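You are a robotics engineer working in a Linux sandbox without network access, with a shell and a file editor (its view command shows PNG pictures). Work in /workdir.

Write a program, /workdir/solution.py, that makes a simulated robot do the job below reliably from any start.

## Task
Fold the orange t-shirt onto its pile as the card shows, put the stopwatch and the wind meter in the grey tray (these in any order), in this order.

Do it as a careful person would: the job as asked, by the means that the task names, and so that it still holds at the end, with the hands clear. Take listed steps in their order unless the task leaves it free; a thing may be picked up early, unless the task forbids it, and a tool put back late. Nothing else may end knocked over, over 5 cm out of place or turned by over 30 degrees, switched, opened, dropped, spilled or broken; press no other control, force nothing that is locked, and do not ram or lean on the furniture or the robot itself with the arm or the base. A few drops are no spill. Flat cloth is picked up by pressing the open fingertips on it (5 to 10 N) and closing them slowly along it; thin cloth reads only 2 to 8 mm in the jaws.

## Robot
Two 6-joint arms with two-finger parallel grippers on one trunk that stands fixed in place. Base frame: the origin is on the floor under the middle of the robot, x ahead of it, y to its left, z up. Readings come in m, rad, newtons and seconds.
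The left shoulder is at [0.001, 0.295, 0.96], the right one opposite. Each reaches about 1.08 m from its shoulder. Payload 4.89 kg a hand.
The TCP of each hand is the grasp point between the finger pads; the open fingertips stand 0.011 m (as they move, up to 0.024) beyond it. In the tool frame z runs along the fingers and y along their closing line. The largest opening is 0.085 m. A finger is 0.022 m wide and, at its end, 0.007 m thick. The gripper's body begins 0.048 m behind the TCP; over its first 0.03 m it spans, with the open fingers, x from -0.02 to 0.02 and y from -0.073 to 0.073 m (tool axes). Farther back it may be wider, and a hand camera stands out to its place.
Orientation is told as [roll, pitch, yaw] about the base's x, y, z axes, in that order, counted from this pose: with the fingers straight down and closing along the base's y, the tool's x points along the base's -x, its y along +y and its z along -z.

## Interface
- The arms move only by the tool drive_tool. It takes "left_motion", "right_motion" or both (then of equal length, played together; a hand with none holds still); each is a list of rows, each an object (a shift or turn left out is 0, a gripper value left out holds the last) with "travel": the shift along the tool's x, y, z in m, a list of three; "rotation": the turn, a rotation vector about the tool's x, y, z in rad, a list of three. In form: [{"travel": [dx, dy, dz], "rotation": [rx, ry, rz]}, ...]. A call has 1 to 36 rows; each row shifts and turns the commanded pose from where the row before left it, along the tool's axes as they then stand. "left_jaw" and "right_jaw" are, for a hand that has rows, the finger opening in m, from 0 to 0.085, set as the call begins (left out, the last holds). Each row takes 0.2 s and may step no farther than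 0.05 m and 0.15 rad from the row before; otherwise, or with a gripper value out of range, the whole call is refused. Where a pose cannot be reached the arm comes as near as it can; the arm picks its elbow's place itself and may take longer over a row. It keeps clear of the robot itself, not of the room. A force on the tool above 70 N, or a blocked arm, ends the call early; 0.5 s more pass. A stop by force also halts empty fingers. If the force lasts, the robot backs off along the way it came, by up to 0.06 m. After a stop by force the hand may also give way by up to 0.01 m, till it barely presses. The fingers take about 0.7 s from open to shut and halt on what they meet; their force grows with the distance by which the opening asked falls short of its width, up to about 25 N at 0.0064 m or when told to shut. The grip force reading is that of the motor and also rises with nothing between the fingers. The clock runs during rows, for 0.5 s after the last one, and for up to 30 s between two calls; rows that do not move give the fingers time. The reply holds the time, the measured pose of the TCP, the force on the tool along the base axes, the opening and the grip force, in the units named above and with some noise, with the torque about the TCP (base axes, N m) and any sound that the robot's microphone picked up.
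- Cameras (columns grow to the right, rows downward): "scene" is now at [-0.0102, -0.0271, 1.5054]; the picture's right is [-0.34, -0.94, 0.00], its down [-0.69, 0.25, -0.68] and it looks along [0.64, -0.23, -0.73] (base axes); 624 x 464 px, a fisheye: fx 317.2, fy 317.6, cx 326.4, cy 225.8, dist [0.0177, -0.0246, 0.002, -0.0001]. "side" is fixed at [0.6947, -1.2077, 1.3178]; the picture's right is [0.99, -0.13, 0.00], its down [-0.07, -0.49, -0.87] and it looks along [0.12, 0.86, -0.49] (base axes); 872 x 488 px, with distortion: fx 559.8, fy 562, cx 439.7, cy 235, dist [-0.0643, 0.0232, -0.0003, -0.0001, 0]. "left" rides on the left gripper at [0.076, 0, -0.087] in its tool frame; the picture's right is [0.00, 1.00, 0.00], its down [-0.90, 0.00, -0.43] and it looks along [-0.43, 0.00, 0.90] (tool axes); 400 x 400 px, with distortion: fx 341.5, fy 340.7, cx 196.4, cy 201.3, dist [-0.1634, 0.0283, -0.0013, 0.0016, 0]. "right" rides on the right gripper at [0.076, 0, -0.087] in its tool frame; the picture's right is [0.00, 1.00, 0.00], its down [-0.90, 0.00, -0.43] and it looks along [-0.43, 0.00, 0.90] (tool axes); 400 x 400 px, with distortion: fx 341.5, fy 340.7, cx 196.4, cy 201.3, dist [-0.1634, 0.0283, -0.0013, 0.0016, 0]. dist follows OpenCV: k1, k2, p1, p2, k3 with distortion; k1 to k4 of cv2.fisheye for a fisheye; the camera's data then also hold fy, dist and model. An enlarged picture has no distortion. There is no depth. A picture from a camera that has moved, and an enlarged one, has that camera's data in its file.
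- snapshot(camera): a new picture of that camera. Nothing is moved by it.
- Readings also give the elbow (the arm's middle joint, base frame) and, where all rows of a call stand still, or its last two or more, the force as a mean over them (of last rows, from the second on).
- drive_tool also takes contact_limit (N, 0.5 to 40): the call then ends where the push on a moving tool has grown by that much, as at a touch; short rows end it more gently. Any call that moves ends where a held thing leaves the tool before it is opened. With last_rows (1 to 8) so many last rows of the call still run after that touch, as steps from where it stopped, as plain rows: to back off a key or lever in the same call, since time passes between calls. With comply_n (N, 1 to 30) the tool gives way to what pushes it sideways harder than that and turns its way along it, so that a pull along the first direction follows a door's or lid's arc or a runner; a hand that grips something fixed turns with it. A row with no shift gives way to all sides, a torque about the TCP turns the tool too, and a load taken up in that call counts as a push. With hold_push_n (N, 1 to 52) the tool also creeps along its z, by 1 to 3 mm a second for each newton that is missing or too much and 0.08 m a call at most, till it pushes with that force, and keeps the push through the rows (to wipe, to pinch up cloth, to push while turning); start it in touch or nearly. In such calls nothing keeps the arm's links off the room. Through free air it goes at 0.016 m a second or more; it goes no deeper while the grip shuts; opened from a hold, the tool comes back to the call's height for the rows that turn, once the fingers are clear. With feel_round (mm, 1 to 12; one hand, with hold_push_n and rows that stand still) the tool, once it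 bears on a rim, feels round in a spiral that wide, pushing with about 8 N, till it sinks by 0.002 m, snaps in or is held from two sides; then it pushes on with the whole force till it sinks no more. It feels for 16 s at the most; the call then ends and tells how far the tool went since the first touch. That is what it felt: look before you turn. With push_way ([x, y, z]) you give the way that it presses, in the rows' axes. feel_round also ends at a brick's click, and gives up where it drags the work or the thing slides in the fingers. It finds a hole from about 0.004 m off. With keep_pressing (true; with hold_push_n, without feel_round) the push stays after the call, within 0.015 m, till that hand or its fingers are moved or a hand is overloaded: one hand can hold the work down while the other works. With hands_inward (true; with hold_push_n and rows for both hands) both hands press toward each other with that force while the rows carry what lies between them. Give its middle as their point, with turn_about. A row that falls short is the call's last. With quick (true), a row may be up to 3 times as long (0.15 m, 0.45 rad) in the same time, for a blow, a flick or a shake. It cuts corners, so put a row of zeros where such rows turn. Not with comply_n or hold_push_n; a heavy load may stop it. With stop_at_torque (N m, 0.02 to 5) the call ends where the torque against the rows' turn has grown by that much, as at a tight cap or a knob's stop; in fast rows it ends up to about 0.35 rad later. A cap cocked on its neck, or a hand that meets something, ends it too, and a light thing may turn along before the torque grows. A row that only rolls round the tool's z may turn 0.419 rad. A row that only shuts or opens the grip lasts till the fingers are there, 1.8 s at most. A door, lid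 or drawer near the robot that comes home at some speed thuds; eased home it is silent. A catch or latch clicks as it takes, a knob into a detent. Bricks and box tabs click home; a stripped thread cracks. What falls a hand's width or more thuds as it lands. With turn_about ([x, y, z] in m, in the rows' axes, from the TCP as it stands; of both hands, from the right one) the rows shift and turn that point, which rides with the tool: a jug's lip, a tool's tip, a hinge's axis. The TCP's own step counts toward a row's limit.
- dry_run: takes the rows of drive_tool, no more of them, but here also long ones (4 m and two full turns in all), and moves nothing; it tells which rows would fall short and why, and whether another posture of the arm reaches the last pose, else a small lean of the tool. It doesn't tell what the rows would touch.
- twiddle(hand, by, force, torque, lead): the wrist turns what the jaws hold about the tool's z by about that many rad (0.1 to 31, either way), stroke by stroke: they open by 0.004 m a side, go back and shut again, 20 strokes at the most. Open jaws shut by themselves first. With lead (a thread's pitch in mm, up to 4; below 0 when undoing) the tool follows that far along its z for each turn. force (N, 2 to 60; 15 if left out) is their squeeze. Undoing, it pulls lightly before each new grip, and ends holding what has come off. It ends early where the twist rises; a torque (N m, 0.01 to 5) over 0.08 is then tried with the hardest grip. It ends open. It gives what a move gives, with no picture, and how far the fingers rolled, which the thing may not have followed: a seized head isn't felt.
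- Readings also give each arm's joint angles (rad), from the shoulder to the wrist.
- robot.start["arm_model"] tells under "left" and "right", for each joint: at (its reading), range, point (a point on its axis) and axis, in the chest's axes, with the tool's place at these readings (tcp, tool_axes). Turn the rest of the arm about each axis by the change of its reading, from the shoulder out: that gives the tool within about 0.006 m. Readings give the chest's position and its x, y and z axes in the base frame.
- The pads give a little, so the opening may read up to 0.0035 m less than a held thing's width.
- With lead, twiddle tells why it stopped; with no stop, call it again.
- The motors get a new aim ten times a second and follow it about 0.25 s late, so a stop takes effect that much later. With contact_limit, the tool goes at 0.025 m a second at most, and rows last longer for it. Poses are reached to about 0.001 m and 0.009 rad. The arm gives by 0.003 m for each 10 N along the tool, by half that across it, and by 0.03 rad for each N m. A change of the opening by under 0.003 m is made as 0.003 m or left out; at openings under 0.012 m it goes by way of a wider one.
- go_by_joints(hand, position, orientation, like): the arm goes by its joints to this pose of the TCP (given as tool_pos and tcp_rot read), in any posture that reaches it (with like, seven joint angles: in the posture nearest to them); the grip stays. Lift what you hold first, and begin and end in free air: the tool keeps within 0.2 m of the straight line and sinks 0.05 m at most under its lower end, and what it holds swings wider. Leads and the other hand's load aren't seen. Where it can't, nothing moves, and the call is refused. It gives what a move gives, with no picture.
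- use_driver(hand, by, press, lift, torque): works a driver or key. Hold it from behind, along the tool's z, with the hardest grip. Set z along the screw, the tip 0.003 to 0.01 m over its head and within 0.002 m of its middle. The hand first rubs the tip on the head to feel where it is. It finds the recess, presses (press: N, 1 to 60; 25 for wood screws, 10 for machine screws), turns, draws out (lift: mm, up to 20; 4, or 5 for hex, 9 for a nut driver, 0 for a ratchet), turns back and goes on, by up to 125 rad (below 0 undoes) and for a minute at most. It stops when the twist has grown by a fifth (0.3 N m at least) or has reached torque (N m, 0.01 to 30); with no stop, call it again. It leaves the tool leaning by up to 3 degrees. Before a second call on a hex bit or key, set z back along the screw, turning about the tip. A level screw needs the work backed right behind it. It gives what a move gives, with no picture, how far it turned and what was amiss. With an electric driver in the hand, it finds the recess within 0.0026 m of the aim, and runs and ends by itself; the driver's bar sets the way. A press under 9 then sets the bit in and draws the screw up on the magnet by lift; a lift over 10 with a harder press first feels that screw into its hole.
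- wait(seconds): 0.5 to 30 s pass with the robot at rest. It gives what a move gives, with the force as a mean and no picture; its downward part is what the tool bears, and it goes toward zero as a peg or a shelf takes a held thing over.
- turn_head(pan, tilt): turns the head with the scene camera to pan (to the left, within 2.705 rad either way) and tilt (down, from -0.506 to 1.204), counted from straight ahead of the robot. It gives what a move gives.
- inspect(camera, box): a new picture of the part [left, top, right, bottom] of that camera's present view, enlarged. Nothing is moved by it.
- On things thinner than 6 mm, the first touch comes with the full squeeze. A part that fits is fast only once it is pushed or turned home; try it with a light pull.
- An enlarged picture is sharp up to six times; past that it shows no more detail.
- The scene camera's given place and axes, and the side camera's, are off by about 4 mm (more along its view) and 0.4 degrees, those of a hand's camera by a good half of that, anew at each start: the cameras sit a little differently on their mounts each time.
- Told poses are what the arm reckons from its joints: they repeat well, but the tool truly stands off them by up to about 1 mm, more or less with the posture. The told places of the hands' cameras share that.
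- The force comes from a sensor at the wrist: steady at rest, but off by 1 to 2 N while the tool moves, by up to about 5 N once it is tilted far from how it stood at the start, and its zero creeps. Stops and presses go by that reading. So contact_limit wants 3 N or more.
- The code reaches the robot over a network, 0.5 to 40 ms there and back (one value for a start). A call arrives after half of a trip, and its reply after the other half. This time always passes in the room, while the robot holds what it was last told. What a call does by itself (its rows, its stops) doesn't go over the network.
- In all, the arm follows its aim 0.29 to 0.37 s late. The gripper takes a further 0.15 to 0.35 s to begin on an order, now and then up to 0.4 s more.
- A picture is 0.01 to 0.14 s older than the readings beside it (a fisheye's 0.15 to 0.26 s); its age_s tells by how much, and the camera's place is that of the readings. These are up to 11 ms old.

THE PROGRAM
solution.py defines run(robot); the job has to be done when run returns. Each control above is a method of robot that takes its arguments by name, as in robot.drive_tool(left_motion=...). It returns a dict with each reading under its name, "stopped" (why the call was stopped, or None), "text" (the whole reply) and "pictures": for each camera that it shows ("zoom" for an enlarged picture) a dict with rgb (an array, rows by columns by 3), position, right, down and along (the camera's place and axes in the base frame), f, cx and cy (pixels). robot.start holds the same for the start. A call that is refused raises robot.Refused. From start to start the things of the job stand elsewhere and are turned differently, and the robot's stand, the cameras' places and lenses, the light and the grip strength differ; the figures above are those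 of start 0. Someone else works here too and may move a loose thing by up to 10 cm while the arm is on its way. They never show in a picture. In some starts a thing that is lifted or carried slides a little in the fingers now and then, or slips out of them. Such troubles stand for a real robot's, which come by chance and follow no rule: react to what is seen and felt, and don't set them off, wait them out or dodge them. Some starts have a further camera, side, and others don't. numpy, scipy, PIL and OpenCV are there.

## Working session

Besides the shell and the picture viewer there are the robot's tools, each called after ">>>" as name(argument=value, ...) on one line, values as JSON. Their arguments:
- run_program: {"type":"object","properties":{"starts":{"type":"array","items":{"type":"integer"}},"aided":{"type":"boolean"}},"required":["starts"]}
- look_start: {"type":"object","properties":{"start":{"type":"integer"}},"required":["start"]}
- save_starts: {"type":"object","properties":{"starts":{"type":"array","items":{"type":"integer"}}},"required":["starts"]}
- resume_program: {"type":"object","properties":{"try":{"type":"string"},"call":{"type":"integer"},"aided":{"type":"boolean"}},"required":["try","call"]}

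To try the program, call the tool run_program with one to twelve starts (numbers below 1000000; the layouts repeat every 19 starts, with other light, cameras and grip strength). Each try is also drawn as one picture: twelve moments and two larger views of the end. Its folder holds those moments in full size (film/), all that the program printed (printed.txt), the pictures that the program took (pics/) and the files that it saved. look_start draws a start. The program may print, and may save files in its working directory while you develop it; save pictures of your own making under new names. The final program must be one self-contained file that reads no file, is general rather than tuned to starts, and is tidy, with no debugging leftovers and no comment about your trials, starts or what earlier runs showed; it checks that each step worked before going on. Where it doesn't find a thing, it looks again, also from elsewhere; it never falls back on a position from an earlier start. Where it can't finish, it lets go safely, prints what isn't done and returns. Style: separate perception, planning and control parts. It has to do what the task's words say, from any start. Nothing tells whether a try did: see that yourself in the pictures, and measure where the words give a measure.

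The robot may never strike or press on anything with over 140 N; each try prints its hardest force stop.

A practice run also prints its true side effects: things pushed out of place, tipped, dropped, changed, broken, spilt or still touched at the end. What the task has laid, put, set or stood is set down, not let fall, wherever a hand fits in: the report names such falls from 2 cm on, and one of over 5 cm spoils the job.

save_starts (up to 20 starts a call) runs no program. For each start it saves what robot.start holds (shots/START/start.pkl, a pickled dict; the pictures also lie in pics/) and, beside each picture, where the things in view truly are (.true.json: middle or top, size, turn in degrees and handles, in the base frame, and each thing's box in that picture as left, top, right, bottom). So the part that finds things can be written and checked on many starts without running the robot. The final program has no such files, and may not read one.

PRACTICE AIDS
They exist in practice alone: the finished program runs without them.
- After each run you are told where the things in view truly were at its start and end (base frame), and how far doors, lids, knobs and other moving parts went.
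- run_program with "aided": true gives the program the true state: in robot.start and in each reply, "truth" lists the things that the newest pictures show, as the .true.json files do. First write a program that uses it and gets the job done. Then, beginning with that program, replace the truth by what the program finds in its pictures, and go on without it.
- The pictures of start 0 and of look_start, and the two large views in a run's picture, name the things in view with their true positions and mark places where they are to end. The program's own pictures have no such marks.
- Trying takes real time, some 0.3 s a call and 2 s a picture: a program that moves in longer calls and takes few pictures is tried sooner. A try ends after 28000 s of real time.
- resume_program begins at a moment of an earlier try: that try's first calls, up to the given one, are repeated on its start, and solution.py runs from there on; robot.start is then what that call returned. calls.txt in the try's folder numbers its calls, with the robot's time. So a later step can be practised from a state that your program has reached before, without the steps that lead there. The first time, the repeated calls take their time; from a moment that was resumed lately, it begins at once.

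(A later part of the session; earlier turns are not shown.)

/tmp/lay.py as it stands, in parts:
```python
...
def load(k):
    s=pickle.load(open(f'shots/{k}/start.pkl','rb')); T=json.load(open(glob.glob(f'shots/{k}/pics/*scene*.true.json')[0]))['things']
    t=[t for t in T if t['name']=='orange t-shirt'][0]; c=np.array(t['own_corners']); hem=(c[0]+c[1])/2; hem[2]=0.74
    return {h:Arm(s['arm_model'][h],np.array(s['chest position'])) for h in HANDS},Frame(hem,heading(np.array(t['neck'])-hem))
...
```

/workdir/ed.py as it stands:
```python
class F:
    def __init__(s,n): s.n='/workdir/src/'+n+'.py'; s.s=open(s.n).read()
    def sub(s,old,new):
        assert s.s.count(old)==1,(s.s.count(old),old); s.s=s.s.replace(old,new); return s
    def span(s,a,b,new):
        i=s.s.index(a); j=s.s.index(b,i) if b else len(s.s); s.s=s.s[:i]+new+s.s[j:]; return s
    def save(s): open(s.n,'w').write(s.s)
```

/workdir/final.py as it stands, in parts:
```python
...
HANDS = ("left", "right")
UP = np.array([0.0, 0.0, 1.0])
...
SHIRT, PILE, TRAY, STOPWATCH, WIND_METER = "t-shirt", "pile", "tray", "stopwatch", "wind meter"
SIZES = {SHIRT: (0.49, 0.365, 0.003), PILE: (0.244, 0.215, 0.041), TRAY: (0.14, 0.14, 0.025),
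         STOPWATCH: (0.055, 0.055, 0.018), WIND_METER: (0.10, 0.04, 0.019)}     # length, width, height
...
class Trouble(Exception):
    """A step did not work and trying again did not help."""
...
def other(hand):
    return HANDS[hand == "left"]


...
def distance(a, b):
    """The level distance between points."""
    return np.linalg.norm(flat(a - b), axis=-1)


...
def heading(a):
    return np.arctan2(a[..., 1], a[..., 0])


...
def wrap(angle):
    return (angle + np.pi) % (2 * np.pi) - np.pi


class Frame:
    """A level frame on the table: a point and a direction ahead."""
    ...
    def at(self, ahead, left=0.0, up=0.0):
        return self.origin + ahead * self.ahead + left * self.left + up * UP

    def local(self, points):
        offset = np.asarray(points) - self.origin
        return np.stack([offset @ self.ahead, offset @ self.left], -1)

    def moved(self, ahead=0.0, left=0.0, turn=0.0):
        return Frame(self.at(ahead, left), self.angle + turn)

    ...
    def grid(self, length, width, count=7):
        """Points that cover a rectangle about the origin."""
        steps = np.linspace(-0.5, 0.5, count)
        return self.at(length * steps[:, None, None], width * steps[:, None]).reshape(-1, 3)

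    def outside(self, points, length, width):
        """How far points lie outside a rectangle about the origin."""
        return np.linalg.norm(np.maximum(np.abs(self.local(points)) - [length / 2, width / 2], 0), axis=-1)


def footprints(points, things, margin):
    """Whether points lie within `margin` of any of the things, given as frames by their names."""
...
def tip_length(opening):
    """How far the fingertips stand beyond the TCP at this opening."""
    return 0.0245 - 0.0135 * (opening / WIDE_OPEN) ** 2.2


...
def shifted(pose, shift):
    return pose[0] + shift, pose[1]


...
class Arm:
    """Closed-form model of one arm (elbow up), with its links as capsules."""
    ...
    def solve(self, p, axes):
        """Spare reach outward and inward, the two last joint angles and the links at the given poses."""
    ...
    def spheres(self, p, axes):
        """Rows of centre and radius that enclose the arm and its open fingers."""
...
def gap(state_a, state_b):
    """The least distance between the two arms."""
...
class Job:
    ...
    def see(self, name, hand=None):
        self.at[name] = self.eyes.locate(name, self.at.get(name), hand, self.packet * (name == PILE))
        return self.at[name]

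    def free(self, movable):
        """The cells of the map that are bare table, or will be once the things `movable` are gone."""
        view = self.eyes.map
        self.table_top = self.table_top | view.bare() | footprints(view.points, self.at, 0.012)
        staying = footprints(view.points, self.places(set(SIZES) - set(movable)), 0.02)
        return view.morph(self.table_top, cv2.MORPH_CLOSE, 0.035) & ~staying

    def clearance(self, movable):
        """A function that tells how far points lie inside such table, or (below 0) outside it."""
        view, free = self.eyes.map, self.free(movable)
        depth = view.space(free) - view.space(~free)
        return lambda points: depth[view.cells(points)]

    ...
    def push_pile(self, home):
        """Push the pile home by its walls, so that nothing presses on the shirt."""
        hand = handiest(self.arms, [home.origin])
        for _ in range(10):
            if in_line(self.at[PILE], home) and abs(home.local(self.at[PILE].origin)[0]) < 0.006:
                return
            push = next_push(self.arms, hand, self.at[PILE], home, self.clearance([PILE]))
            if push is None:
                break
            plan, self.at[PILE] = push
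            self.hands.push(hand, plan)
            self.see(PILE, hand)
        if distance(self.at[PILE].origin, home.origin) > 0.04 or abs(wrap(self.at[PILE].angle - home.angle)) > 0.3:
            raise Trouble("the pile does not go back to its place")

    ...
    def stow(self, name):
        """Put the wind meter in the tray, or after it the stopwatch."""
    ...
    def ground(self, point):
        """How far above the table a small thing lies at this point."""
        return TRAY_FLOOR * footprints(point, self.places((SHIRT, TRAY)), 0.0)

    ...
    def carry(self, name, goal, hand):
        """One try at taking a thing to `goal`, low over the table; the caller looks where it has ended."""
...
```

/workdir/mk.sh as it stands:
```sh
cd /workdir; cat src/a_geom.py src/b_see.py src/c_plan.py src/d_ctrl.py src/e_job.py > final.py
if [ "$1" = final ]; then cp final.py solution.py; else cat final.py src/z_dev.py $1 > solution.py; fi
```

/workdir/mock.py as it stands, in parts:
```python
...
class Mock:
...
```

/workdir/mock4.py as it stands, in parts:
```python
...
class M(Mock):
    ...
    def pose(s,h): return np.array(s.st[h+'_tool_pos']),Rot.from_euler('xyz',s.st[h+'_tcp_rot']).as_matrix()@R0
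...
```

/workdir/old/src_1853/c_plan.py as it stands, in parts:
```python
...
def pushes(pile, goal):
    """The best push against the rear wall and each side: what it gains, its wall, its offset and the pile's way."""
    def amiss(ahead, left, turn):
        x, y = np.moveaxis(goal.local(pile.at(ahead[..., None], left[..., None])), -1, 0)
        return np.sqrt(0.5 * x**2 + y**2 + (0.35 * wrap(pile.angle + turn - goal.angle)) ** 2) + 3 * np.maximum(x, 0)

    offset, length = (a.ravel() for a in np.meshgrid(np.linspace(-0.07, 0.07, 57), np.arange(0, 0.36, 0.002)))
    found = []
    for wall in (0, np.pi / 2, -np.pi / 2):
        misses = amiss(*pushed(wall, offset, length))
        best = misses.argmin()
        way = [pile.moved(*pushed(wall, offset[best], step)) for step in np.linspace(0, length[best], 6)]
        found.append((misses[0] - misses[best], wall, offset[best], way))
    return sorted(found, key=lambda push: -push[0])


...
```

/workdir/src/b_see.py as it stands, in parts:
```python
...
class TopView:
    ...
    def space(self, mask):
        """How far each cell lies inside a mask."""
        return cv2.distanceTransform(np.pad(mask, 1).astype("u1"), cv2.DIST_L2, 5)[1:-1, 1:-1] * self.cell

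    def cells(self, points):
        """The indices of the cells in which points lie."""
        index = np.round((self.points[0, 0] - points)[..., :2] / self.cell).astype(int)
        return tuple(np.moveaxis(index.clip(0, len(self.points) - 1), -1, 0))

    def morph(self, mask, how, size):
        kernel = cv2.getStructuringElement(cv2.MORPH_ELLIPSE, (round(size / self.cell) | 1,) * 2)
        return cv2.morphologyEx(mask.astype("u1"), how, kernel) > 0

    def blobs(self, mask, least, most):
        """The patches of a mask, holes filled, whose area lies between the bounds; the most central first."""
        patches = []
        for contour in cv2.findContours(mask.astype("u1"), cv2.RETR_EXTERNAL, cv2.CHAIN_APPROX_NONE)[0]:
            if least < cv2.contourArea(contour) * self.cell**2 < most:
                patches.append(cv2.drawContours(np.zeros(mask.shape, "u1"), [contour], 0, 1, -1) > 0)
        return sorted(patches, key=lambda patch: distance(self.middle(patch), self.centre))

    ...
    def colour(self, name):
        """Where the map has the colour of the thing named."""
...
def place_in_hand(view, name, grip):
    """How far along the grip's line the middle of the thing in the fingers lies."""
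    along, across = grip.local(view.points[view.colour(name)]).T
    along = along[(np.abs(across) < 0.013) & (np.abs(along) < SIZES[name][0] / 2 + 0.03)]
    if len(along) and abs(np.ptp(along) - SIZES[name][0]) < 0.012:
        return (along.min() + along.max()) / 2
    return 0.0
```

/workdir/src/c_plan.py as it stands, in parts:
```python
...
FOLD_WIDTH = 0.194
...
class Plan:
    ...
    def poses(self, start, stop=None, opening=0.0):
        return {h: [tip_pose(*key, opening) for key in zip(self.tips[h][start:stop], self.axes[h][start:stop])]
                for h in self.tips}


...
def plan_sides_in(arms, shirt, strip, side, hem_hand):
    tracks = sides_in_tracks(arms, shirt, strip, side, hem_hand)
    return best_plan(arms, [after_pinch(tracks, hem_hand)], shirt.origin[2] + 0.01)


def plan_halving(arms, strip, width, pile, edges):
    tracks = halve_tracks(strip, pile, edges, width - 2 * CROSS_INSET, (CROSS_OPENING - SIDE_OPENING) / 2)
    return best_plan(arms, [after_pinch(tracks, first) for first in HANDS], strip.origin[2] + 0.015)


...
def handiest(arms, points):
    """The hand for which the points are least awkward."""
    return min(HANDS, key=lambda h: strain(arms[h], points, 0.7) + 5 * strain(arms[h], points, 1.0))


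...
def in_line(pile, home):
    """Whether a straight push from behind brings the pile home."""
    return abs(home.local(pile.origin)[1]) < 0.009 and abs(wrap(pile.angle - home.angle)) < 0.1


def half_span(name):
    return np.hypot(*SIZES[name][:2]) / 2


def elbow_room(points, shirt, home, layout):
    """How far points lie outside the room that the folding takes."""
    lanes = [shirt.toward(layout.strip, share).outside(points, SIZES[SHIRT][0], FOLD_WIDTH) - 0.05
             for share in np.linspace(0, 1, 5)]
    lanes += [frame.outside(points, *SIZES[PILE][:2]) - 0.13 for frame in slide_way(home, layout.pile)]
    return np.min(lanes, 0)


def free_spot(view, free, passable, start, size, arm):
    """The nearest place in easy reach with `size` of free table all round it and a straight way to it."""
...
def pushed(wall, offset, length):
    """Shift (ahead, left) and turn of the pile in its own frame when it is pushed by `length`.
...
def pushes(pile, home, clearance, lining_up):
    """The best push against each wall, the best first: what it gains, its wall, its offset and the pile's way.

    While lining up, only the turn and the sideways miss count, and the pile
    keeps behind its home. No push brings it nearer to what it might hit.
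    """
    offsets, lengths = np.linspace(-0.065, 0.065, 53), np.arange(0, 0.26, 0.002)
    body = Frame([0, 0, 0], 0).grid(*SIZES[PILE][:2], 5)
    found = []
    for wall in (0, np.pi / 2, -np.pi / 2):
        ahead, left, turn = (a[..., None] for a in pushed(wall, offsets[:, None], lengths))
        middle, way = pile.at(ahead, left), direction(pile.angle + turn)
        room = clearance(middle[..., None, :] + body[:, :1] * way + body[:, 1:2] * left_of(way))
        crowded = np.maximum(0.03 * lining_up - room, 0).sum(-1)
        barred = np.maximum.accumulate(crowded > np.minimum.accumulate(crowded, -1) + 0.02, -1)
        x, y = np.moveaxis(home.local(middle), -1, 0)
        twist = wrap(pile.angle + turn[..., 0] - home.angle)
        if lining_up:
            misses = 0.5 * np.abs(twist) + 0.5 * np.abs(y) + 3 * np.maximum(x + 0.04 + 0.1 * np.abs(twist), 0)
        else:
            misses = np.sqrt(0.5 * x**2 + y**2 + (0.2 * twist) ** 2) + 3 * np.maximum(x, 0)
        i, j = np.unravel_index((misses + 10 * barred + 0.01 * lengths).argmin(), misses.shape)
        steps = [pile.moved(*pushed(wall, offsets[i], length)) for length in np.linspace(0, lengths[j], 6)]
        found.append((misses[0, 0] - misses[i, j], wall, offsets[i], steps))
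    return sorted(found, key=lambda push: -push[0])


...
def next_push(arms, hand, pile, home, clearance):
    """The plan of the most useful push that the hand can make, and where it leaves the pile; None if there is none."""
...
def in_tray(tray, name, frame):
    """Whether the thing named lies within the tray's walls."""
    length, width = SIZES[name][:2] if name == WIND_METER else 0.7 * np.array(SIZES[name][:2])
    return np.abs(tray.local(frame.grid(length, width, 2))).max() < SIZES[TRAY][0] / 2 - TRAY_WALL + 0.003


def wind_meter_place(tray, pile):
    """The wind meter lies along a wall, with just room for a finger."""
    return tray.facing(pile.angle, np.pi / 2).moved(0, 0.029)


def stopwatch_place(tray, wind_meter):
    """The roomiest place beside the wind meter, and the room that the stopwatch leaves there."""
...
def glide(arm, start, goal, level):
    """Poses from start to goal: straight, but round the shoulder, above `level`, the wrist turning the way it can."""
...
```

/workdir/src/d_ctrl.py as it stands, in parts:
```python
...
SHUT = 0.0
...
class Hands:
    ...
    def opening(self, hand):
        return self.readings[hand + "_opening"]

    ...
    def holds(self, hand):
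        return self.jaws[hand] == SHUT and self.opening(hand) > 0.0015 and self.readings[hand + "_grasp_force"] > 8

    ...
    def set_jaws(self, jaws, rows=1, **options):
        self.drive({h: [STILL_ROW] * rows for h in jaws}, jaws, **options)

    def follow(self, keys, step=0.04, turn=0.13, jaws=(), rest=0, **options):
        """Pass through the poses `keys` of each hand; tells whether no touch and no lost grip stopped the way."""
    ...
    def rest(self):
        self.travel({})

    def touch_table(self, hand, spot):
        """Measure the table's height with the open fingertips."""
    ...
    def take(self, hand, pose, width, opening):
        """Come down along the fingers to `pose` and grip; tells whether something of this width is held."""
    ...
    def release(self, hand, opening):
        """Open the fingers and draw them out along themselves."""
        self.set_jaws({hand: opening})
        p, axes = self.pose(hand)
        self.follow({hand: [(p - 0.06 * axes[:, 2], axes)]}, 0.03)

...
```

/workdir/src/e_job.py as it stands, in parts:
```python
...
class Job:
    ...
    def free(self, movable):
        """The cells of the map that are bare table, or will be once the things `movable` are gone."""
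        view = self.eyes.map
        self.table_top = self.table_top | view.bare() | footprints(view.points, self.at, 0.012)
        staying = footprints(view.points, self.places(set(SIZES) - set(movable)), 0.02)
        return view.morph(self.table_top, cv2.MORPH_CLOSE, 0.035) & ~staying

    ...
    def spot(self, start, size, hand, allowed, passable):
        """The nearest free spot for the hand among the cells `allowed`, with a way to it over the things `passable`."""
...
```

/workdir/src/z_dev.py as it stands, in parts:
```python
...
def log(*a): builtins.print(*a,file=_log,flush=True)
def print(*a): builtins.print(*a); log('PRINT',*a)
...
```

View /tmp/s.png

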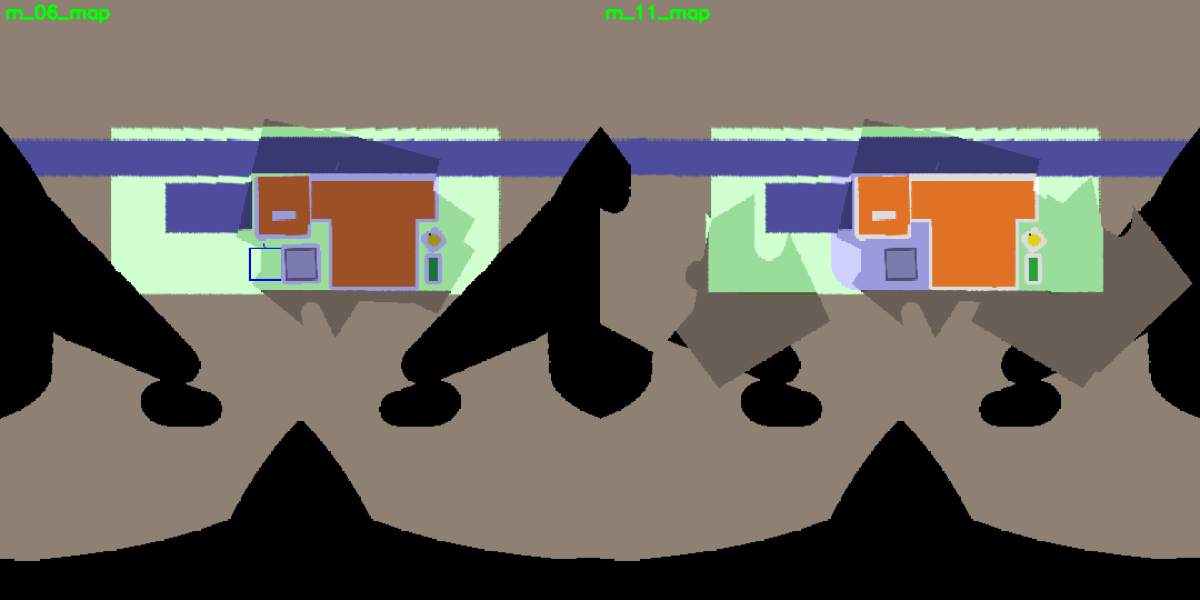

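```bash
cd /workdir; python3 - <<'E'
from ed import F
F('a_geom').sub('''    def spheres(self, p, axes):
        """Rows of centre and radius that enclose the arm and its open fingers."""
        fingers = [[p + axes @ [0, 0.058 * side, -0.06], p + axes @ [0, 0.048 * side, 0.006]] for side in (-1, 1)]
''','''    def spheres(self, p, axes, opening):
        """Rows of centre and radius that enclose the arm and its fingers."""
        fingers = [[p + axes @ [0, side * (opening / 2 + out), z] for out, z in ((0.016, -0.06), (0.006, tip_length(opening) - 0.005))]
                   for side in (-1, 1)]
''').save()
F('b_see').span('def place_in_hand(',None,'''def place_in_hand(view, name, grip):
    """How far along the grip's line the middle of the thing in the fingers lies, from its end under the camera."""
    along, across = grip.local(view.points[view.morph(view.colour(name), cv2.MORPH_OPEN, 0.003)]).T
    offsets = along[np.abs(across) < 0.013] - SIZES[name][0] / 2
    offsets = offsets[np.abs(offsets) < 0.03]
    return offsets.max() if len(offsets) else 0.0


def tray_has_gone(view, tray):
    """Whether a partial view lacks the dark band that runs along the inside of the tray's walls."""
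    inset = SIZES[TRAY][0] / 2 - np.abs(tray.local(view.points)).max(-1)
    contents = view.morph(view.colour(STOPWATCH) | view.colour(WIND_METER), cv2.MORPH_CLOSE, 0.03)
    band = (np.abs(inset - 0.009) < 0.003) & view.seen & ~contents
    return band.any() and np.mean(view.rgb[band].max(-1) < 0.62) < 0.6
''').save()
F('c_plan').sub('''def free_spot(view, free, passable, start, size, arm):
    """The nearest place in easy reach with `size` of free table all round it and a straight way to it."""
    spots = view.points[(view.space(free) > size) & (np.abs(distance(view.points, arm.base) - 0.65) < 0.21)]
''','''def free_spot(view, free, passable, start, size, arms):
    """The nearest place in easy reach of one of the arms, with `size` of free table round it and a straight way to it."""
    easy = np.any([np.abs(distance(view.points, arm.base) - 0.65) < 0.21 for arm in arms], 0)
    spots = view.points[(view.space(free) > size) & easy]
''').sub("[:2]) < 0.11) * (SIZES[name][2] + 0.011)","[:2]) < 0.15) * (SIZES[name][2] + 0.011)").save()
F('d_ctrl').sub(''' and self.readings[hand + "_grasp_force"] > 8''','').sub('''    def rise(self, hands, height):''','''    def feel(self, hand, pose):
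        """Go toward `pose` till something is touched; tells whether it was. A jolt can pass for a touch, so it is done twice."""
        for attempt in range(4):
            before = self.pose(hand)[0]
            if self.follow({hand: [pose]}, 0.005, contact_limit=7 if attempt else 5):
                return False
            if attempt and np.linalg.norm(self.pose(hand)[0] - before) < 0.002:
                break
        return True

    def rise(self, hands, height):''').sub("        if self.follow({hand: [shifted(pose, -0.05 * UP)]}, 0.004, contact_limit=4):\n","        if not self.feel(hand, shifted(pose, -0.05 * UP)):\n"
).span("        for force in (8, 10):\n","    def pinch_both",'''        for force in (8, 10, None):
            missed = [h for h in poses if not -0.0013 < self.opening(h) - thickness < 0.007]
            if not missed:
                return
            self.set_jaws(dict.fromkeys(missed, opening))
            if force:
                self.follow({h: [poses[h]] for h in missed})
                self.set_jaws(dict.fromkeys(missed, opening), 4, hold_push_n=force)
                self.set_jaws(dict.fromkeys(missed, SHUT), 2, hold_push_n=force)
        raise Trouble("the cloth does not come up between the fingers")

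''').sub('''        if self.follow({hand: poses[:2]}, 0.02, contact_limit=8):
            if self.follow({hand: poses[2:-2]}, 0.02, 0.07, contact_limit=15):
                self.follow({hand: poses[-2:]})
                return
        self.rise([hand], 0.09)
''','''        if not self.feel(hand, poses[1]) and self.follow({hand: poses[2:-2]}, 0.02, 0.07, contact_limit=15):
            self.follow({hand: poses[-2:]})
        else:
            self.rise([hand], 0.09)
''').span("    def take(self","    def release(self",'''    def take(self, hand, pose, width, opening):
        """Come down along the fingers to `pose`, or as far as can be, and grip; tells whether this width is held."""
        self.follow({hand: [shifted(pose, -0.03 * pose[1][:, 2])]}, jaws={hand: opening})
        if self.feel(hand, pose):
            self.rise([hand], 0.005)
        self.set_jaws({hand: SHUT}, 2)
        if self.holds(hand) and abs(self.opening(hand) - width) < 0.008:
            return True
        self.release(hand, opening)
        return False

    def lower(self, hand, pose):
        """Lower what is held till it touches; tells whether it did so at about `pose`."""
        return self.feel(hand, shifted(pose, -0.012 * UP)) and self.holds(hand) and self.pose(hand)[0][2] < pose[0][2] + 0.011

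''').sub("spheres(*self.hands.pose(h))","spheres(*self.hands.pose(h), self.hands.opening(h))").save()
F('e_job').sub('''    def spot(self, start, size, hand, allowed, passable):
        """The nearest free spot for the hand among the cells `allowed`, with a way to it over the things `passable`."""
        for _ in range(5):
            place = free_spot(self.eyes.map, self.free(()) & allowed, self.free(passable), start, size, self.arms[hand])
''','''    def spot(self, start, size, allowed, passable):
        """The free spot nearest to `start` among the cells `allowed`, with a way to it over the things `passable`."""
        nearest = min(distance(start.origin, arm.base) for arm in self.arms.values())
        arms = [arm for arm in self.arms.values() if distance(start.origin, arm.base) <= max(nearest, 0.95)]
        for _ in range(5):
            place = free_spot(self.eyes.map, self.free(()) & allowed, self.free(passable), start, size, arms)
''').sub('''        hand = handiest(self.arms, [self.at[PILE].origin])
        self.hands.touch_table(hand, self.spot(self.at[TRAY], 0.07, hand, True, self.at).origin)
''','''        spot = self.spot(self.at[TRAY], 0.07, True, self.at).origin
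        self.hands.touch_table(handiest(self.arms, [spot]), spot)
''').sub('''                hand = handiest(self.arms, [self.at[name].origin])
                size''','''                size''').sub("self.spot(self.at[name], size, hand, allowed, passable)","self.spot(self.at[name], size, allowed, passable)").save()
E
sed -n '/def stow/,$p' src/e_job.py | head -5; sh mk.sh; cat > /tmp/dbg.py <<'E'
import builtins
_fw=free_ways
def free_ways(arms,now,goals,rests,level):
    r=_fw(arms,now,goals,rests,level)
    if r is None:
        for h in goals:
            way=glide(arms[h],now[h],goals[h],level); o=arms[other(h)].solve(*now[other(h)])
            log('GAP',h,level,[(p.round(2).tolist(),round(float(gap(arms[h].solve(p,R),o)),3)) for p,R in way])
    return r
E
sh mk.sh /tmp/dbg.py; python3 mock4.py 17 | tail -3; grep -E "GAP|LAYOUT|plan_sides" /tmp/m/17/log.txt
```

```text
    def stow(self, name):
        """Put the wind meter in the tray, or after it the stopwatch."""
        for _ in range(7):
            hand = handiest(self.arms, [self.at[name].origin, self.at[TRAY].origin])
            tray, thing = self.see(TRAY, hand), self.see(name, hand)
Stopped because the arms are in each other's way
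Not done: folding the t-shirt onto its pile; putting the wind meter in the tray; putting the stopwatch in the tray
WORLD 17 {'pile': ([0.966, 0.408, 1], [0.966, 0.408, 1]), 'tray': ([0.703, 0.346, 5], [0.703, 0.346, 9]), 'stopwatch': ([0.826, -0.284, 15], [0.826, -0.284, 15]), 'wind meter': ([0.842, -0.391, -142], [0.842, -0.391, -142])} t 127 cpu 30
plan plan_sides_in cost 0.51 slack -0.000 {'left': 1, 'right': 1} left cpu 3.0
LAYOUT [0.854, 0.14, 0] 1 left [0.843, 0.408, 1] ('right', 'left') cpu 9
plan plan_sides_in cost 0.58 slack -0.000 {'left': -1, 'right': 1} left cpu 2.6
GAP right 0.87 [([0.21, -0.81, 1.16], 0.314), ([0.27, -0.79, 1.13], 0.298), ([0.31, -0.75, 1.1], 0.284), ([0.36, -0.72, 1.07], 0.272), ([0.4, -0.67, 1.04], 0.265), ([0.45, -0.64, 1.01], 0.266), ([0.51, -0.59, 0.99], 0.27), ([0.59, -0.54, 0.96], 0.228), ([0.68, -0.47, 0.93], 0.142), ([0.81, -0.38, 0.9], 0.071), ([1.01, -0.23, 0.87], 0.036), ([1.05, -0.23, 0.78], 0.036)]
GAP right 0.8 [([0.21, -0.81, 1.16], 0.314), ([0.27, -0.79, 1.12], 0.298), ([0.31, -0.75, 1.09], 0.285), ([0.36, -0.72, 1.05], 0.274), ([0.4, -0.68, 1.02], 0.269), ([0.46, -0.64, 0.98], 0.273), ([0.52, -0.6, 0.94], 0.274), ([0.59, -0.54, 0.91], 0.225), ([0.69, -0.48, 0.87], 0.145), ([0.83, -0.38, 0.84], 0.059), ([1.04, -0.23, 0.8], 0.044), ([1.05, -0.23, 0.78], 0.036)]
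```

```bash
cd /workdir; python3 - <<'E'
from ed import F
F('c_plan').sub('''def glide(arm, start, goal, level):''','''def drawn_back(pose, level):
    """The pose drawn back along the fingers till it is no lower than about `level`."""
    return shifted(pose, pose[1][:, 2] * max(level - pose[0][2], 0) / min(pose[1][2, 2], -0.7))


def swung_out(arm, pose):
    """The pose turned about the shoulder, away from the other arm."""
    turn = Rotation.from_rotvec(0.35 * np.sign(arm.base[1]) * UP).as_matrix()
    return arm.base + turn @ (pose[0] - arm.base), turn @ pose[1]


def glide(arm, start, goal, level):''').sub('''    before = goal[0] + goal[1][:, 2] * max(level - goal[0][2], 0) / min(goal[1][2, 2], -0.7)
    ends = np.array([start[0], before])
''','''    ends = np.array([start[0], drawn_back(goal, level)[0]])
''').sub('''    orders.append([{h: rests[h] for h in goals}, goals])
''','''    outside = {h: swung_out(arms[h], drawn_back(goals[h], level)) for h in goals}
    orders += [[outside, goals], [{h: rests[h] for h in goals}, outside, goals]]
''').sub("together, in turn, or by way of their `rests`","together, in turn, from outside or by way of their `rests`").save()
F('e_job').sub('''        for name in (WIND_METER, STOPWATCH):
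            self.stow(name)
            self.undone.pop(0)
        self.hands.rest()
''','''        self.stow()
        self.hands.rest()
''').span('    def stow(self, name):','    def ground(','''    def stow(self):
        """Put the wind meter in the tray, and the stopwatch beside it."""
        for _ in range(14):
            hand = handiest(self.arms, [self.at[name].origin for name in (TRAY, WIND_METER, STOPWATCH)])
            tray, wind_meter = self.see(TRAY, hand), self.see(WIND_METER, hand)
            beside, spare = stopwatch_place(tray, wind_meter)
            if in_tray(tray, WIND_METER, wind_meter) and (spare > 0.001 or stowed_beside(tray, wind_meter, self.at[STOPWATCH])):
                self.undone = ["putting the stopwatch in the tray"]
                if stowed_beside(tray, wind_meter, self.see(STOPWATCH, hand)):
                    self.undone = []
                    return
                name, goal = STOPWATCH, beside
            else:
                name, goal = WIND_METER, wind_meter_place(tray, self.at[PILE])
            hand = handiest(self.arms, [self.at[name].origin, tray.origin])
            if distance(self.at[name].origin, self.arms[hand].base) > 0.93:
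                hand, goal = other(hand), self.spot(self.at[name], half_span(name) + 0.02, True, self.at)
            self.carry(name, goal, hand)
        raise Trouble(f"the {name} does not get into the tray")

''').save()
E
python3 - <<'E'
import sys; sys.path.insert(0,'/workdir')
import pickle,glob
exec(open('/workdir/src/a_geom.py').read())
for k in (8,11,13):
    s=pickle.load(open('/workdir/shots/%d/start.pkl'%k,'rb'))
    import json
    T={}
    for f in glob.glob('/workdir/shots/%d/**/*.true.json'%k,recursive=True):
        j=json.load(open(f)); j=j if isinstance(j,list) else j.get('things',j)
        for t in j: T[t['name']]=t
    for n in ('stopwatch','wind meter','open day tray'):
        if n in T: c=np.array(T[n].get('centre') or T[n].get('middle')); print(k,n,c[:2].round(2),[round(float(np.hypot(c[0],c[1]-y)),2) for y in (0.295,-0.295)])
E
grep -vE "^[a-z_]+<" /tmp/m/13/log.txt | cut -c1-150 | head -70
```

```text
8 stopwatch [0.8  0.26] [0.8, 0.98]
8 wind meter [0.85 0.15] [0.86, 0.96]
8 open day tray [0.35 0.67] [0.51, 1.03]
11 stopwatch [0.98 0.23] [0.98, 1.11]
11 wind meter [0.89 0.19] [0.9, 1.01]
11 open day tray [0.35 0.62] [0.48, 0.98]
13 stopwatch [0.88 0.29] [0.88, 1.05]
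13 wind meter [0.99 0.26] [0.99, 1.14]
13 open day tray [0.4  0.58] [0.49, 0.97]
GLIMPSE t-shirt [0.736, 0.487] cpu 0.0
FOUND t-shirt [0.854, -0.0, 0]  m_01
GLIMPSE stopwatch [0.818, -0.235] cpu 0.0
FOUND stopwatch [0.818, -0.234, -20]  m_02
GLIMPSE wind meter [0.88, -0.34] cpu 0.0
FOUND wind meter [0.879, -0.337, 85]  m_03
GLIMPSE pile None cpu 0.0
GLIMPSE pile [0.932, 0.409] cpu 0.0
FOUND pile [0.964, 0.408, 1]  m_04
GLIMPSE tray [0.691, 0.31] cpu 3.6
FOUND tray [0.689, 0.312, 2]  m_05
SPOT  [0.758, 0.554, 2]
TABLE 0.7400
plan plan_sides_in cost 2.70 slack -0.005 {'right': 1, 'left': 1} right cpu 4.5
plan plan_sides_in cost 3.75 slack -0.007 {'right': 1, 'left': 1} right cpu 4.5
plan plan_sides_in cost 1.14 slack -0.000 {'right': 1, 'left': 1} right cpu 3.9
plan plan_halving cost 0.73 slack -0.000 {'left': 1, 'right': -1} right cpu 5.4
LAYOUT [0.792, -0.173, 60] -1 right [0.712, 0.254, 91] ('left', 'right') cpu 20
SPOT  [0.673, 0.731, 2]
FOUND tray [0.689, 0.312, 6]  m_08
plan plan_carry cost 0.00 slack 0.045 {'left': 1} left cpu 0.1
FOUND tray [0.673, 0.731, -6]  m_09
SPOT  [0.771, 0.886, 85]
FOUND wind meter [0.879, -0.339, 85]  m_11
plan plan_carry cost 0.05 slack -0.000 {'left': 1} left cpu 0.1
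FOUND wind meter [0.879, -0.339, 85]  m_12
INHAND -0.0007  m_13
FOUND wind meter [0.771, 0.885, 85]  m_14
SPOT  [0.669, 0.883, -20]
FOUND stopwatch [0.818, -0.234, -20]  m_16
plan plan_carry cost 0.00 slack 0.071 {'left': 1} left cpu 0.1
FOUND stopwatch [0.818, -0.234, -20]  m_17
FOUND stopwatch [0.723, 0.579, 12]  m_18
plan plan_carry cost 0.00 slack 0.071 {'left': 1} left cpu 0.0
FOUND stopwatch [0.723, 0.579, 12]  m_19
FOUND stopwatch [0.666, 0.89, -12]  m_20
FOUND t-shirt [0.85, -0.0, 0]  m_21
plan plan_sides_in cost 1.14 slack -0.000 {'right': 1, 'left': 1} right cpu 3.7
FOLD  [0.792, -0.172, 60] L 0.489 W 0.196 out 0.002 m_22
FOUND pile [0.965, 0.408, 1]  m_23
plan plan_slide cost 0.00 slack 0.044 {'left': 1} left cpu 0.0
FOUND pile [0.699, 0.246, 95]  m_24
plan plan_halving cost 0.47 slack -0.000 {'left': 1, 'right': -1} right cpu 4.7
FOLD  [0.699, 0.246, 95] L 0.243 W 0.214 out 0.001 m_25
PUSH  wall -1.6 off 0.065 to [0.791, 0.243, 80] slack -0.000
PUSH  wall 0.0 off 0.065 to [0.698, 0.254, 94] slack 0.064
FOUND pile [0.698, 0.254, 95]  m_26
PUSH  wall -1.6 off 0.065 to [0.792, 0.249, 79] slack -0.000
PUSH  wall 0.0 off 0.050 to [0.698, 0.264, 94] slack 0.066
FOUND pile [0.698, 0.265, 93]  m_27
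PUSH  wall -1.6 off 0.065 to [0.795, 0.257, 77] slack -0.000
PUSH  wall 0.0 off 0.065 to [0.698, 0.273, 92] slack 0.066
FOUND pile [0.695, 0.271, 92]  m_28
PUSH  wall 0.0 off 0.065 to [0.747, 0.46, 58] slack -0.000
FOUND pile [0.749, 0.469, 70]  m_29
PUSH  wall -1.6 off 0.065 to [0.853, 0.41, 50] slack -0.000
FOUND pile [0.856, 0.416, 56]  m_30
PUSH  wall 1.6 off 0.053 to [0.777, 0.486, 42] slack 0.033
FOUND pile [0.772, 0.487, 37]  m_31
PUSH  wall -1.6 off 0.055 to [0.85, 0.256, 1] slack 0.066
PUSH  wall 1.6 off 0.062 to [0.765, 0.497, 35] slack 0.066
FOUND pile [0.764, 0.498, 35]  m_32
PUSH  wall -1.6 off 0.065 to [0.825, 0.311, 1] slack 0.066
PUSH  wall 0.0 off 0.065 to [0.778, 0.507, 32] slack -0.000
FOUND pile [0.778, 0.506, 32]  m_33
PUSH  wall -1.6 off 0.057 to [0.835, 0.313, 1] slack 0.066
PUSH  wall 1.6 off 0.065 to [0.772, 0.516, 30] slack 0.066
FOUND pile [0.773, 0.518, 29]  m_34
PUSH  wall -1.6 off 0.065 to [0.816, 0.36, 1] slack 0.066
PUSH  wall 1.6 off 0.065 to [0.766, 0.531, 27] slack 0.066
```

```bash
cd /workdir; python3 - <<'E'
from ed import F
F('c_plan').sub('''def wind_meter_place(''','''def stowed_beside(tray, wind_meter, stopwatch):
    """Whether the stopwatch lies in the tray, and not on the wind meter."""
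    return in_tray(tray, STOPWATCH, stopwatch) and wind_meter.outside(stopwatch.origin, *SIZES[WIND_METER][:2]) > 0.018


def wind_meter_place(''').save()
E
cat > /tmp/lay.py <<'E'
import os; os.environ['OMP_NUM_THREADS']=os.environ['OPENBLAS_NUM_THREADS']='1'
import sys,time; sys.path.insert(0,'/workdir'); from mock import *
exec(''.join(open('/workdir/src/%s.py'%n).read() for n in('a_geom','b_see','c_plan')))
def world(k):
    s=Mock(k); th={t['name']:t for t in s.start['truth'] if 'centre' in t}; t=th['orange t-shirt']; c=np.array(t['own_corners']); hem=(c[0]+c[1])/2; hem[2]=0.74
    U=Frame(hem,heading(np.array(t['neck'])-hem)).moved(-0.609)
    return U,{h:Arm(s.start['arm_model'][h],np.array(s.start['chest position'])) for h in HANDS}
E
cat > /tmp/l1.py <<'E'
exec(open('/tmp/lay.py').read())
k=int(sys.argv[1]); U,arms=world(k); shirt=U.moved(0.854); print({h:U.local(a.base).round(3) for h,a in arms.items()})
for ang in (30,45,60):
  for hv in (-0.40,-0.33,-0.26):
    hu=0.595+0.097*np.sin(np.radians(ang)); strip=U.moved(hu-0.03,hv,np.radians(ang)).moved(0.245)
    p=plan_sides_in(arms,shirt,strip,-1,'right'); o='%d %d %.2f mid %s sides %.2f %.3f'%(k,ang,hv,U.local(strip.origin).round(2),p.cost,p.slack)
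    for pa in (0,):
        q=plan_halving(arms,strip,FOLD_WIDTH,U.moved(0.72,0.28,np.radians(pa)),('right','left')); o+=' | halve %.2f %.3f'%(q.cost,q.slack)
    print(o,flush=True)
E
(python3 /tmp/l1.py 13 > /tmp/o1 & python3 /tmp/l1.py 8 > /tmp/o2; wait); cat /tmp/o1 /tmp/o2
```

```text
{'left': array([0.339, 0.434]), 'right': array([-0.255, -0.16 ])}
13 30 -0.40 mid [ 0.83 -0.28] sides 0.86 -0.000 | halve 947.13 -0.082
13 30 -0.33 mid [ 0.83 -0.21] sides 0.54 -0.000 | halve 913.69 -0.082
13 30 -0.26 mid [ 0.83 -0.14] sides 0.37 -0.000 | halve 1367.64 -0.082
13 45 -0.40 mid [ 0.81 -0.23] sides 0.74 -0.000 | halve 1423.79 -0.082
13 45 -0.33 mid [ 0.81 -0.16] sides 0.56 -0.000 | halve 1212.91 -0.083
13 45 -0.26 mid [ 0.81 -0.09] sides 0.39 -0.000 | halve 1265.26 -0.082
13 60 -0.40 mid [ 0.77 -0.19] sides 0.84 -0.000 | halve 1633.52 -0.082
13 60 -0.33 mid [ 0.77 -0.12] sides 0.66 -0.000 | halve 1088.17 -0.082
13 60 -0.26 mid [ 0.77 -0.05] sides 0.56 -0.000 | halve 1310.27 -0.082
{'left': array([0.339, 0.385]), 'right': array([-0.255, -0.209])}
8 30 -0.40 mid [ 0.83 -0.28] sides 0.58 -0.000 | halve 1828.07 -0.102
8 30 -0.33 mid [ 0.83 -0.21] sides 0.39 -0.000 | halve 1866.14 -0.103
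8 30 -0.26 mid [ 0.83 -0.14] sides 0.38 -0.000 | halve 1874.15 -0.103
8 45 -0.40 mid [ 0.81 -0.23] sides 0.56 -0.000 | halve 1914.05 -0.099
8 45 -0.33 mid [ 0.81 -0.16] sides 0.43 -0.000 | halve 1653.40 -0.099
8 45 -0.26 mid [ 0.81 -0.09] sides 0.45 -0.000 | halve 1791.56 -0.100
8 60 -0.40 mid [ 0.77 -0.19] sides 0.72 -0.000 | halve 1705.20 -0.102
8 60 -0.33 mid [ 0.77 -0.12] sides 0.57 -0.000 | halve 1864.62 -0.102
8 60 -0.26 mid [ 0.77 -0.05] sides 0.50 -0.000 | halve 1941.35 -0.102
```

```bash
cd /workdir; cat /tmp/pu.py; python3 -c "
import cv2,numpy as np
a=[cv2.resize(cv2.imread('runs/022_start0/m_0%d_map.png'%i)[60:330,20:520],None,fx=2.4,fy=2.4) for i in (7,)]
cv2.imwrite('/tmp/s.png',np.vstack(a))"
```

```text
exec(open('/tmp/lay.py').read().split("if __name__")[0])
rng=np.random.default_rng(1); _pp=plan_push; last=[0]
def plan_push(*a): last[0]=a; return _pp(*a)
for k,P0 in (('8',(0.71,0.22,91)),('13',(0.71,0.22,88)),('8',(0.69,0.16,76)),('0',(0.786,0.395,-5))):
    arms,S=load(k); U=S.moved(-0.609); home=U.moved(0.97,0.408,0.017)
    def is_free(p): u,v=np.moveaxis(U.local(p),-1,0); return np.min([u-0.595,1.12-u,v+0.58,np.maximum(0.54-v,0.86-u),0.65-v],0)
    f=lambda F:'(%.2f %.2f %d)'%(*U.local(F.origin),np.degrees(wrap(F.angle-U.angle)))
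    for eff in (0.7,0.85,1.0,1.1):
        P=U.moved(*P0[:2],np.radians(P0[2])); o=[]; hit=0
        for i in range(10):
            if in_line(P,home) and abs(home.local(P.origin)[0])<0.006: break
            r=next_push(arms,'left',P,home,is_free)
            if r is None: break
            _,_,wall,off,way=last[0]; t=wrap(way[-1].angle-P.angle); L=distance(way[-1].origin,P.origin)/np.sinc(t/2/np.pi)
            P=P.moved(*pushed(wall,off*(eff if abs(off)>0.04 else 1),L)).moved(*rng.normal(0,0.001+0.02*L,2),rng.normal(0,0.015)); o.append('w%d'%round(wall/np.pi*2)+f(P))
            u,v=U.local(P.grid(0.244,0.215)).T; hit+=((u>0.87)&(v>0.55)|(u>1.14)).any()
        print(k,eff,hit,' '.join(o),home.local(P.origin).round(3))
```

View /tmp/s.png

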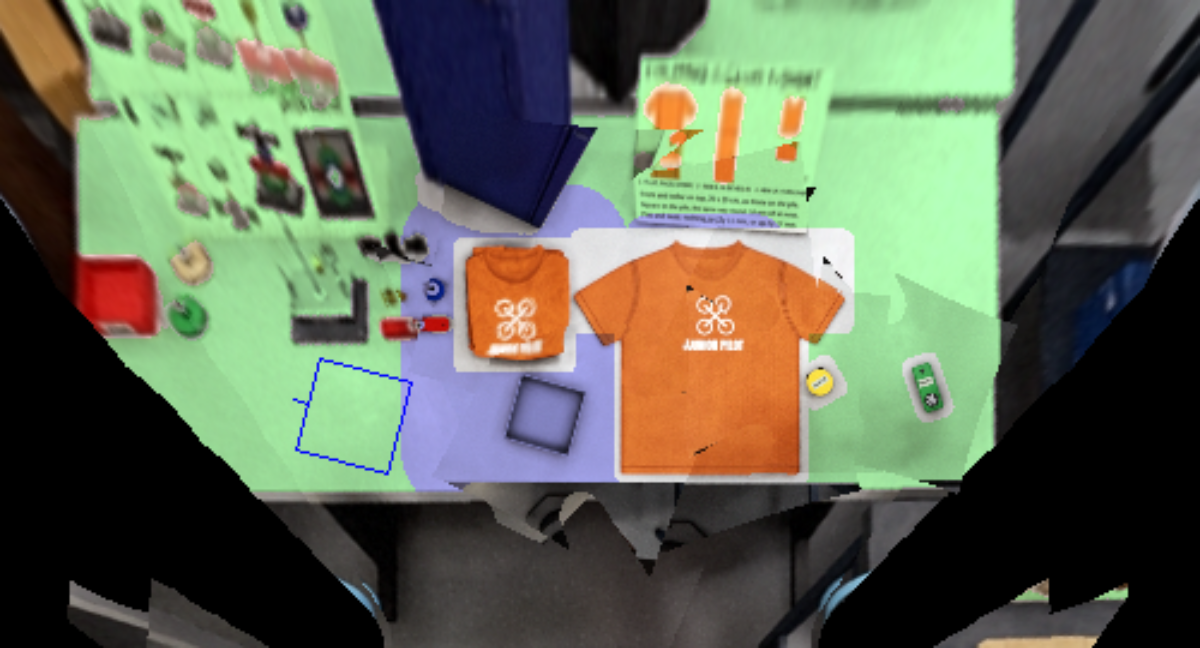

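```bash
cd /workdir; python3 - <<'E'
from ed import F
F('b_see').sub('''    def cells(self, points):''','''    def depth(self, mask):
        """How far each cell lies inside a mask or, below 0, outside it."""
        return self.space(mask) - self.space(~mask)

    def hull(self, mask):
        """The convex hull of a mask's largest patch."""
        corners = cv2.convexHull(cv2.findNonZero(max(self.blobs(mask, 0.05, np.inf), key=np.sum).astype("u1")))
        return cv2.fillConvexPoly(np.zeros(mask.shape, "u1"), corners, 1) > 0

    def cells(self, points):''').save()
F('e_job').sub("footprints(view.points, self.at, 0.012)","footprints(view.points, self.at, 0.018)").sub("cv2.MORPH_CLOSE, 0.035)","cv2.MORPH_CLOSE, 0.025)"
).span("    def clearance(","    def spot(",'''    def clearance(self, movable, overhang=0.0):
        """A function that tells how far points lie inside such table, or within `overhang` beyond its edge."""
        view, free = self.eyes.map, self.free(movable)
        table = view.hull(self.free(SIZES))
        depth = np.minimum(view.depth(free | ~table), view.depth(table) + overhang)
        return lambda points: depth[view.cells(points)]

''').sub("home, self.clearance([PILE]))","home, self.clearance([PILE], 0.07))").save()
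F('c_plan').sub("*SIZES[PILE][:2]) - 0.13 for","*SIZES[PILE][:2]) - 0.18 for").sub("np.arange(0, 0.26, 0.002)","np.arange(0, 0.36, 0.002)").sub("for length in np.linspace(0, lengths[j], 6)]","for length in np.linspace(0, lengths[j], 8)]").save()
E
cat > /tmp/pu.py <<'E'
exec(open('/tmp/lay.py').read())
rng=np.random.default_rng(int(sys.argv[1])); _pp=plan_push; last=[0]
def plan_push(*a): last[0]=a; return _pp(*a)
for k,P0 in ((8,(0.70,0.22,93)),(13,(0.70,0.25,91)),(13,(0.71,0.26,84)),(0,(0.786,0.395,-7)),(6,(0.84,0.42,8))):
    U,arms=world(k); home=U.moved(0.966,0.408,0.017)
    def is_free(p): u,v=np.moveaxis(U.local(p),-1,0); return np.min([u-0.595+0.07,1.12-u,v+0.58,np.maximum(0.55-v,0.87-u),0.69-v],0)
    f=lambda F:'(%.2f %.2f %d)'%(*U.local(F.origin),np.degrees(wrap(F.angle-U.angle)))
    for eff in (0.7,0.85,1.0,1.15):
        P=U.moved(*P0[:2],np.radians(P0[2])); o=[]; hit=0
        for i in range(10):
            if in_line(P,home) and abs(home.local(P.origin)[0])<0.006: break
            r=next_push(arms,'left',P,home,is_free)
            if r is None: break
            _,_,wall,off,way=last[0]; t=wrap(way[-1].angle-P.angle); L=distance(way[-1].origin,P.origin)/np.sinc(t/2/np.pi)
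            P=P.moved(*pushed(wall,off*(eff if abs(off)>0.04 else 1),L)).moved(*rng.normal(0,0.001+0.02*L,2),rng.normal(0,0.015)); o.append('w%d'%round(wall/np.pi*2)+f(P))
            u,v=U.local(P.grid(0.244,0.215)).T; hit+=((u>0.87)&(v>0.55)|(u>1.14)).any()
        print(k,eff,hit,' '.join(o),home.local(P.origin).round(3))
E
python3 /tmp/pu.py 1
```

```text
8 0.7 0 w0(0.75 0.47 62) w-1(0.85 0.40 48) w-1(0.99 0.17 15) w1(0.96 0.41 1) w0(0.96 0.41 0) [-0.002  0.004]
8 0.85 0 w0(0.77 0.47 55) w-1(0.95 0.17 9) w1(0.92 0.42 2) w0(0.96 0.41 0) [-0.006  0.006]
8 1.0 1 w0(0.78 0.46 49) w-1(0.84 0.40 35) w-1(0.91 0.21 1) w1(0.91 0.40 0) w0(0.97 0.40 0) w1(0.96 0.41 0) [-0.001 -0.002]
8 1.15 0 w0(0.79 0.45 42) w-1(0.87 0.23 -4) w1(0.88 0.41 0) w0(0.97 0.41 1) [0.001 0.   ]
13 0.7 1 w0(0.76 0.47 63) w-1(0.99 0.21 19) w1(0.95 0.42 0) w0(0.96 0.42 0) w1(0.96 0.42 0) w1(0.96 0.43 0) w1(0.96 0.43 0) w1(0.96 0.44 0) [-0.001  0.027]
13 0.85 0 w0(0.77 0.47 56) w-1(0.95 0.21 8) w1(0.93 0.41 1) w0(0.97 0.41 0) [0.001 0.004]
13 1.0 0 w0(0.77 0.47 49) w-1(0.89 0.21 0) w1(0.89 0.40 1) w0(0.96 0.41 2) [-0.001 -0.001]
13 1.15 0 w0(0.79 0.46 44) w-1(0.88 0.23 -5) w1(0.89 0.40 1) w0(0.97 0.41 0) [ 0.    -0.001]
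13 0.7 2 w0(0.78 0.46 59) w-1(1.02 0.18 17) w1(0.98 0.43 0) w1(0.98 0.44 0) w1(0.98 0.44 0) [0.017 0.032]
13 0.85 0 w0(0.78 0.45 53) w-1(0.84 0.39 41) w-1(0.94 0.17 6) w1(0.93 0.41 1) w0(0.97 0.41 0) [-0.001 -0.001]
13 1.0 0 w0(0.79 0.45 47) w-1(0.91 0.20 0) w1(0.90 0.40 2) w0(0.96 0.41 0) [-0.003 -0.001]
13 1.15 0 w0(0.80 0.45 43) w-1(0.87 0.22 -4) w1(0.88 0.42 1) w0(0.88 0.42 0) w0(0.96 0.42 0) [-0.002  0.008]
0 0.7 0 w0(0.84 0.39 -1) w1(0.84 0.41 1) w0(0.97 0.41 0) [0.001 0.004]
0 0.85 0 w0(0.85 0.39 -1) w1(0.85 0.41 0) w0(0.97 0.41 1) [-0.    -0.002]
0 1.0 0 w0(0.84 0.39 1) w1(0.84 0.41 1) w0(0.97 0.41 2) [ 0.001 -0.001]
0 1.15 0 w0(0.85 0.39 2) w1(0.84 0.41 0) w0(0.97 0.40 0) [ 0.005 -0.004]
6 0.7 0 w0(0.89 0.42 2) w0(0.91 0.42 0) w0(0.96 0.42 0) [-0.003  0.016]
6 0.85 0 w0(0.89 0.42 2) w0(0.90 0.42 0) w0(0.96 0.42 0) [-0.001  0.014]
6 1.0 0 w0(0.89 0.42 1) w0(0.97 0.42 -1) [0.001 0.015]
6 1.15 0 w0(0.89 0.42 -1) w0(0.91 0.42 0) w0(0.91 0.42 1) w0(0.96 0.43 0) [-0.005  0.02 ]
```

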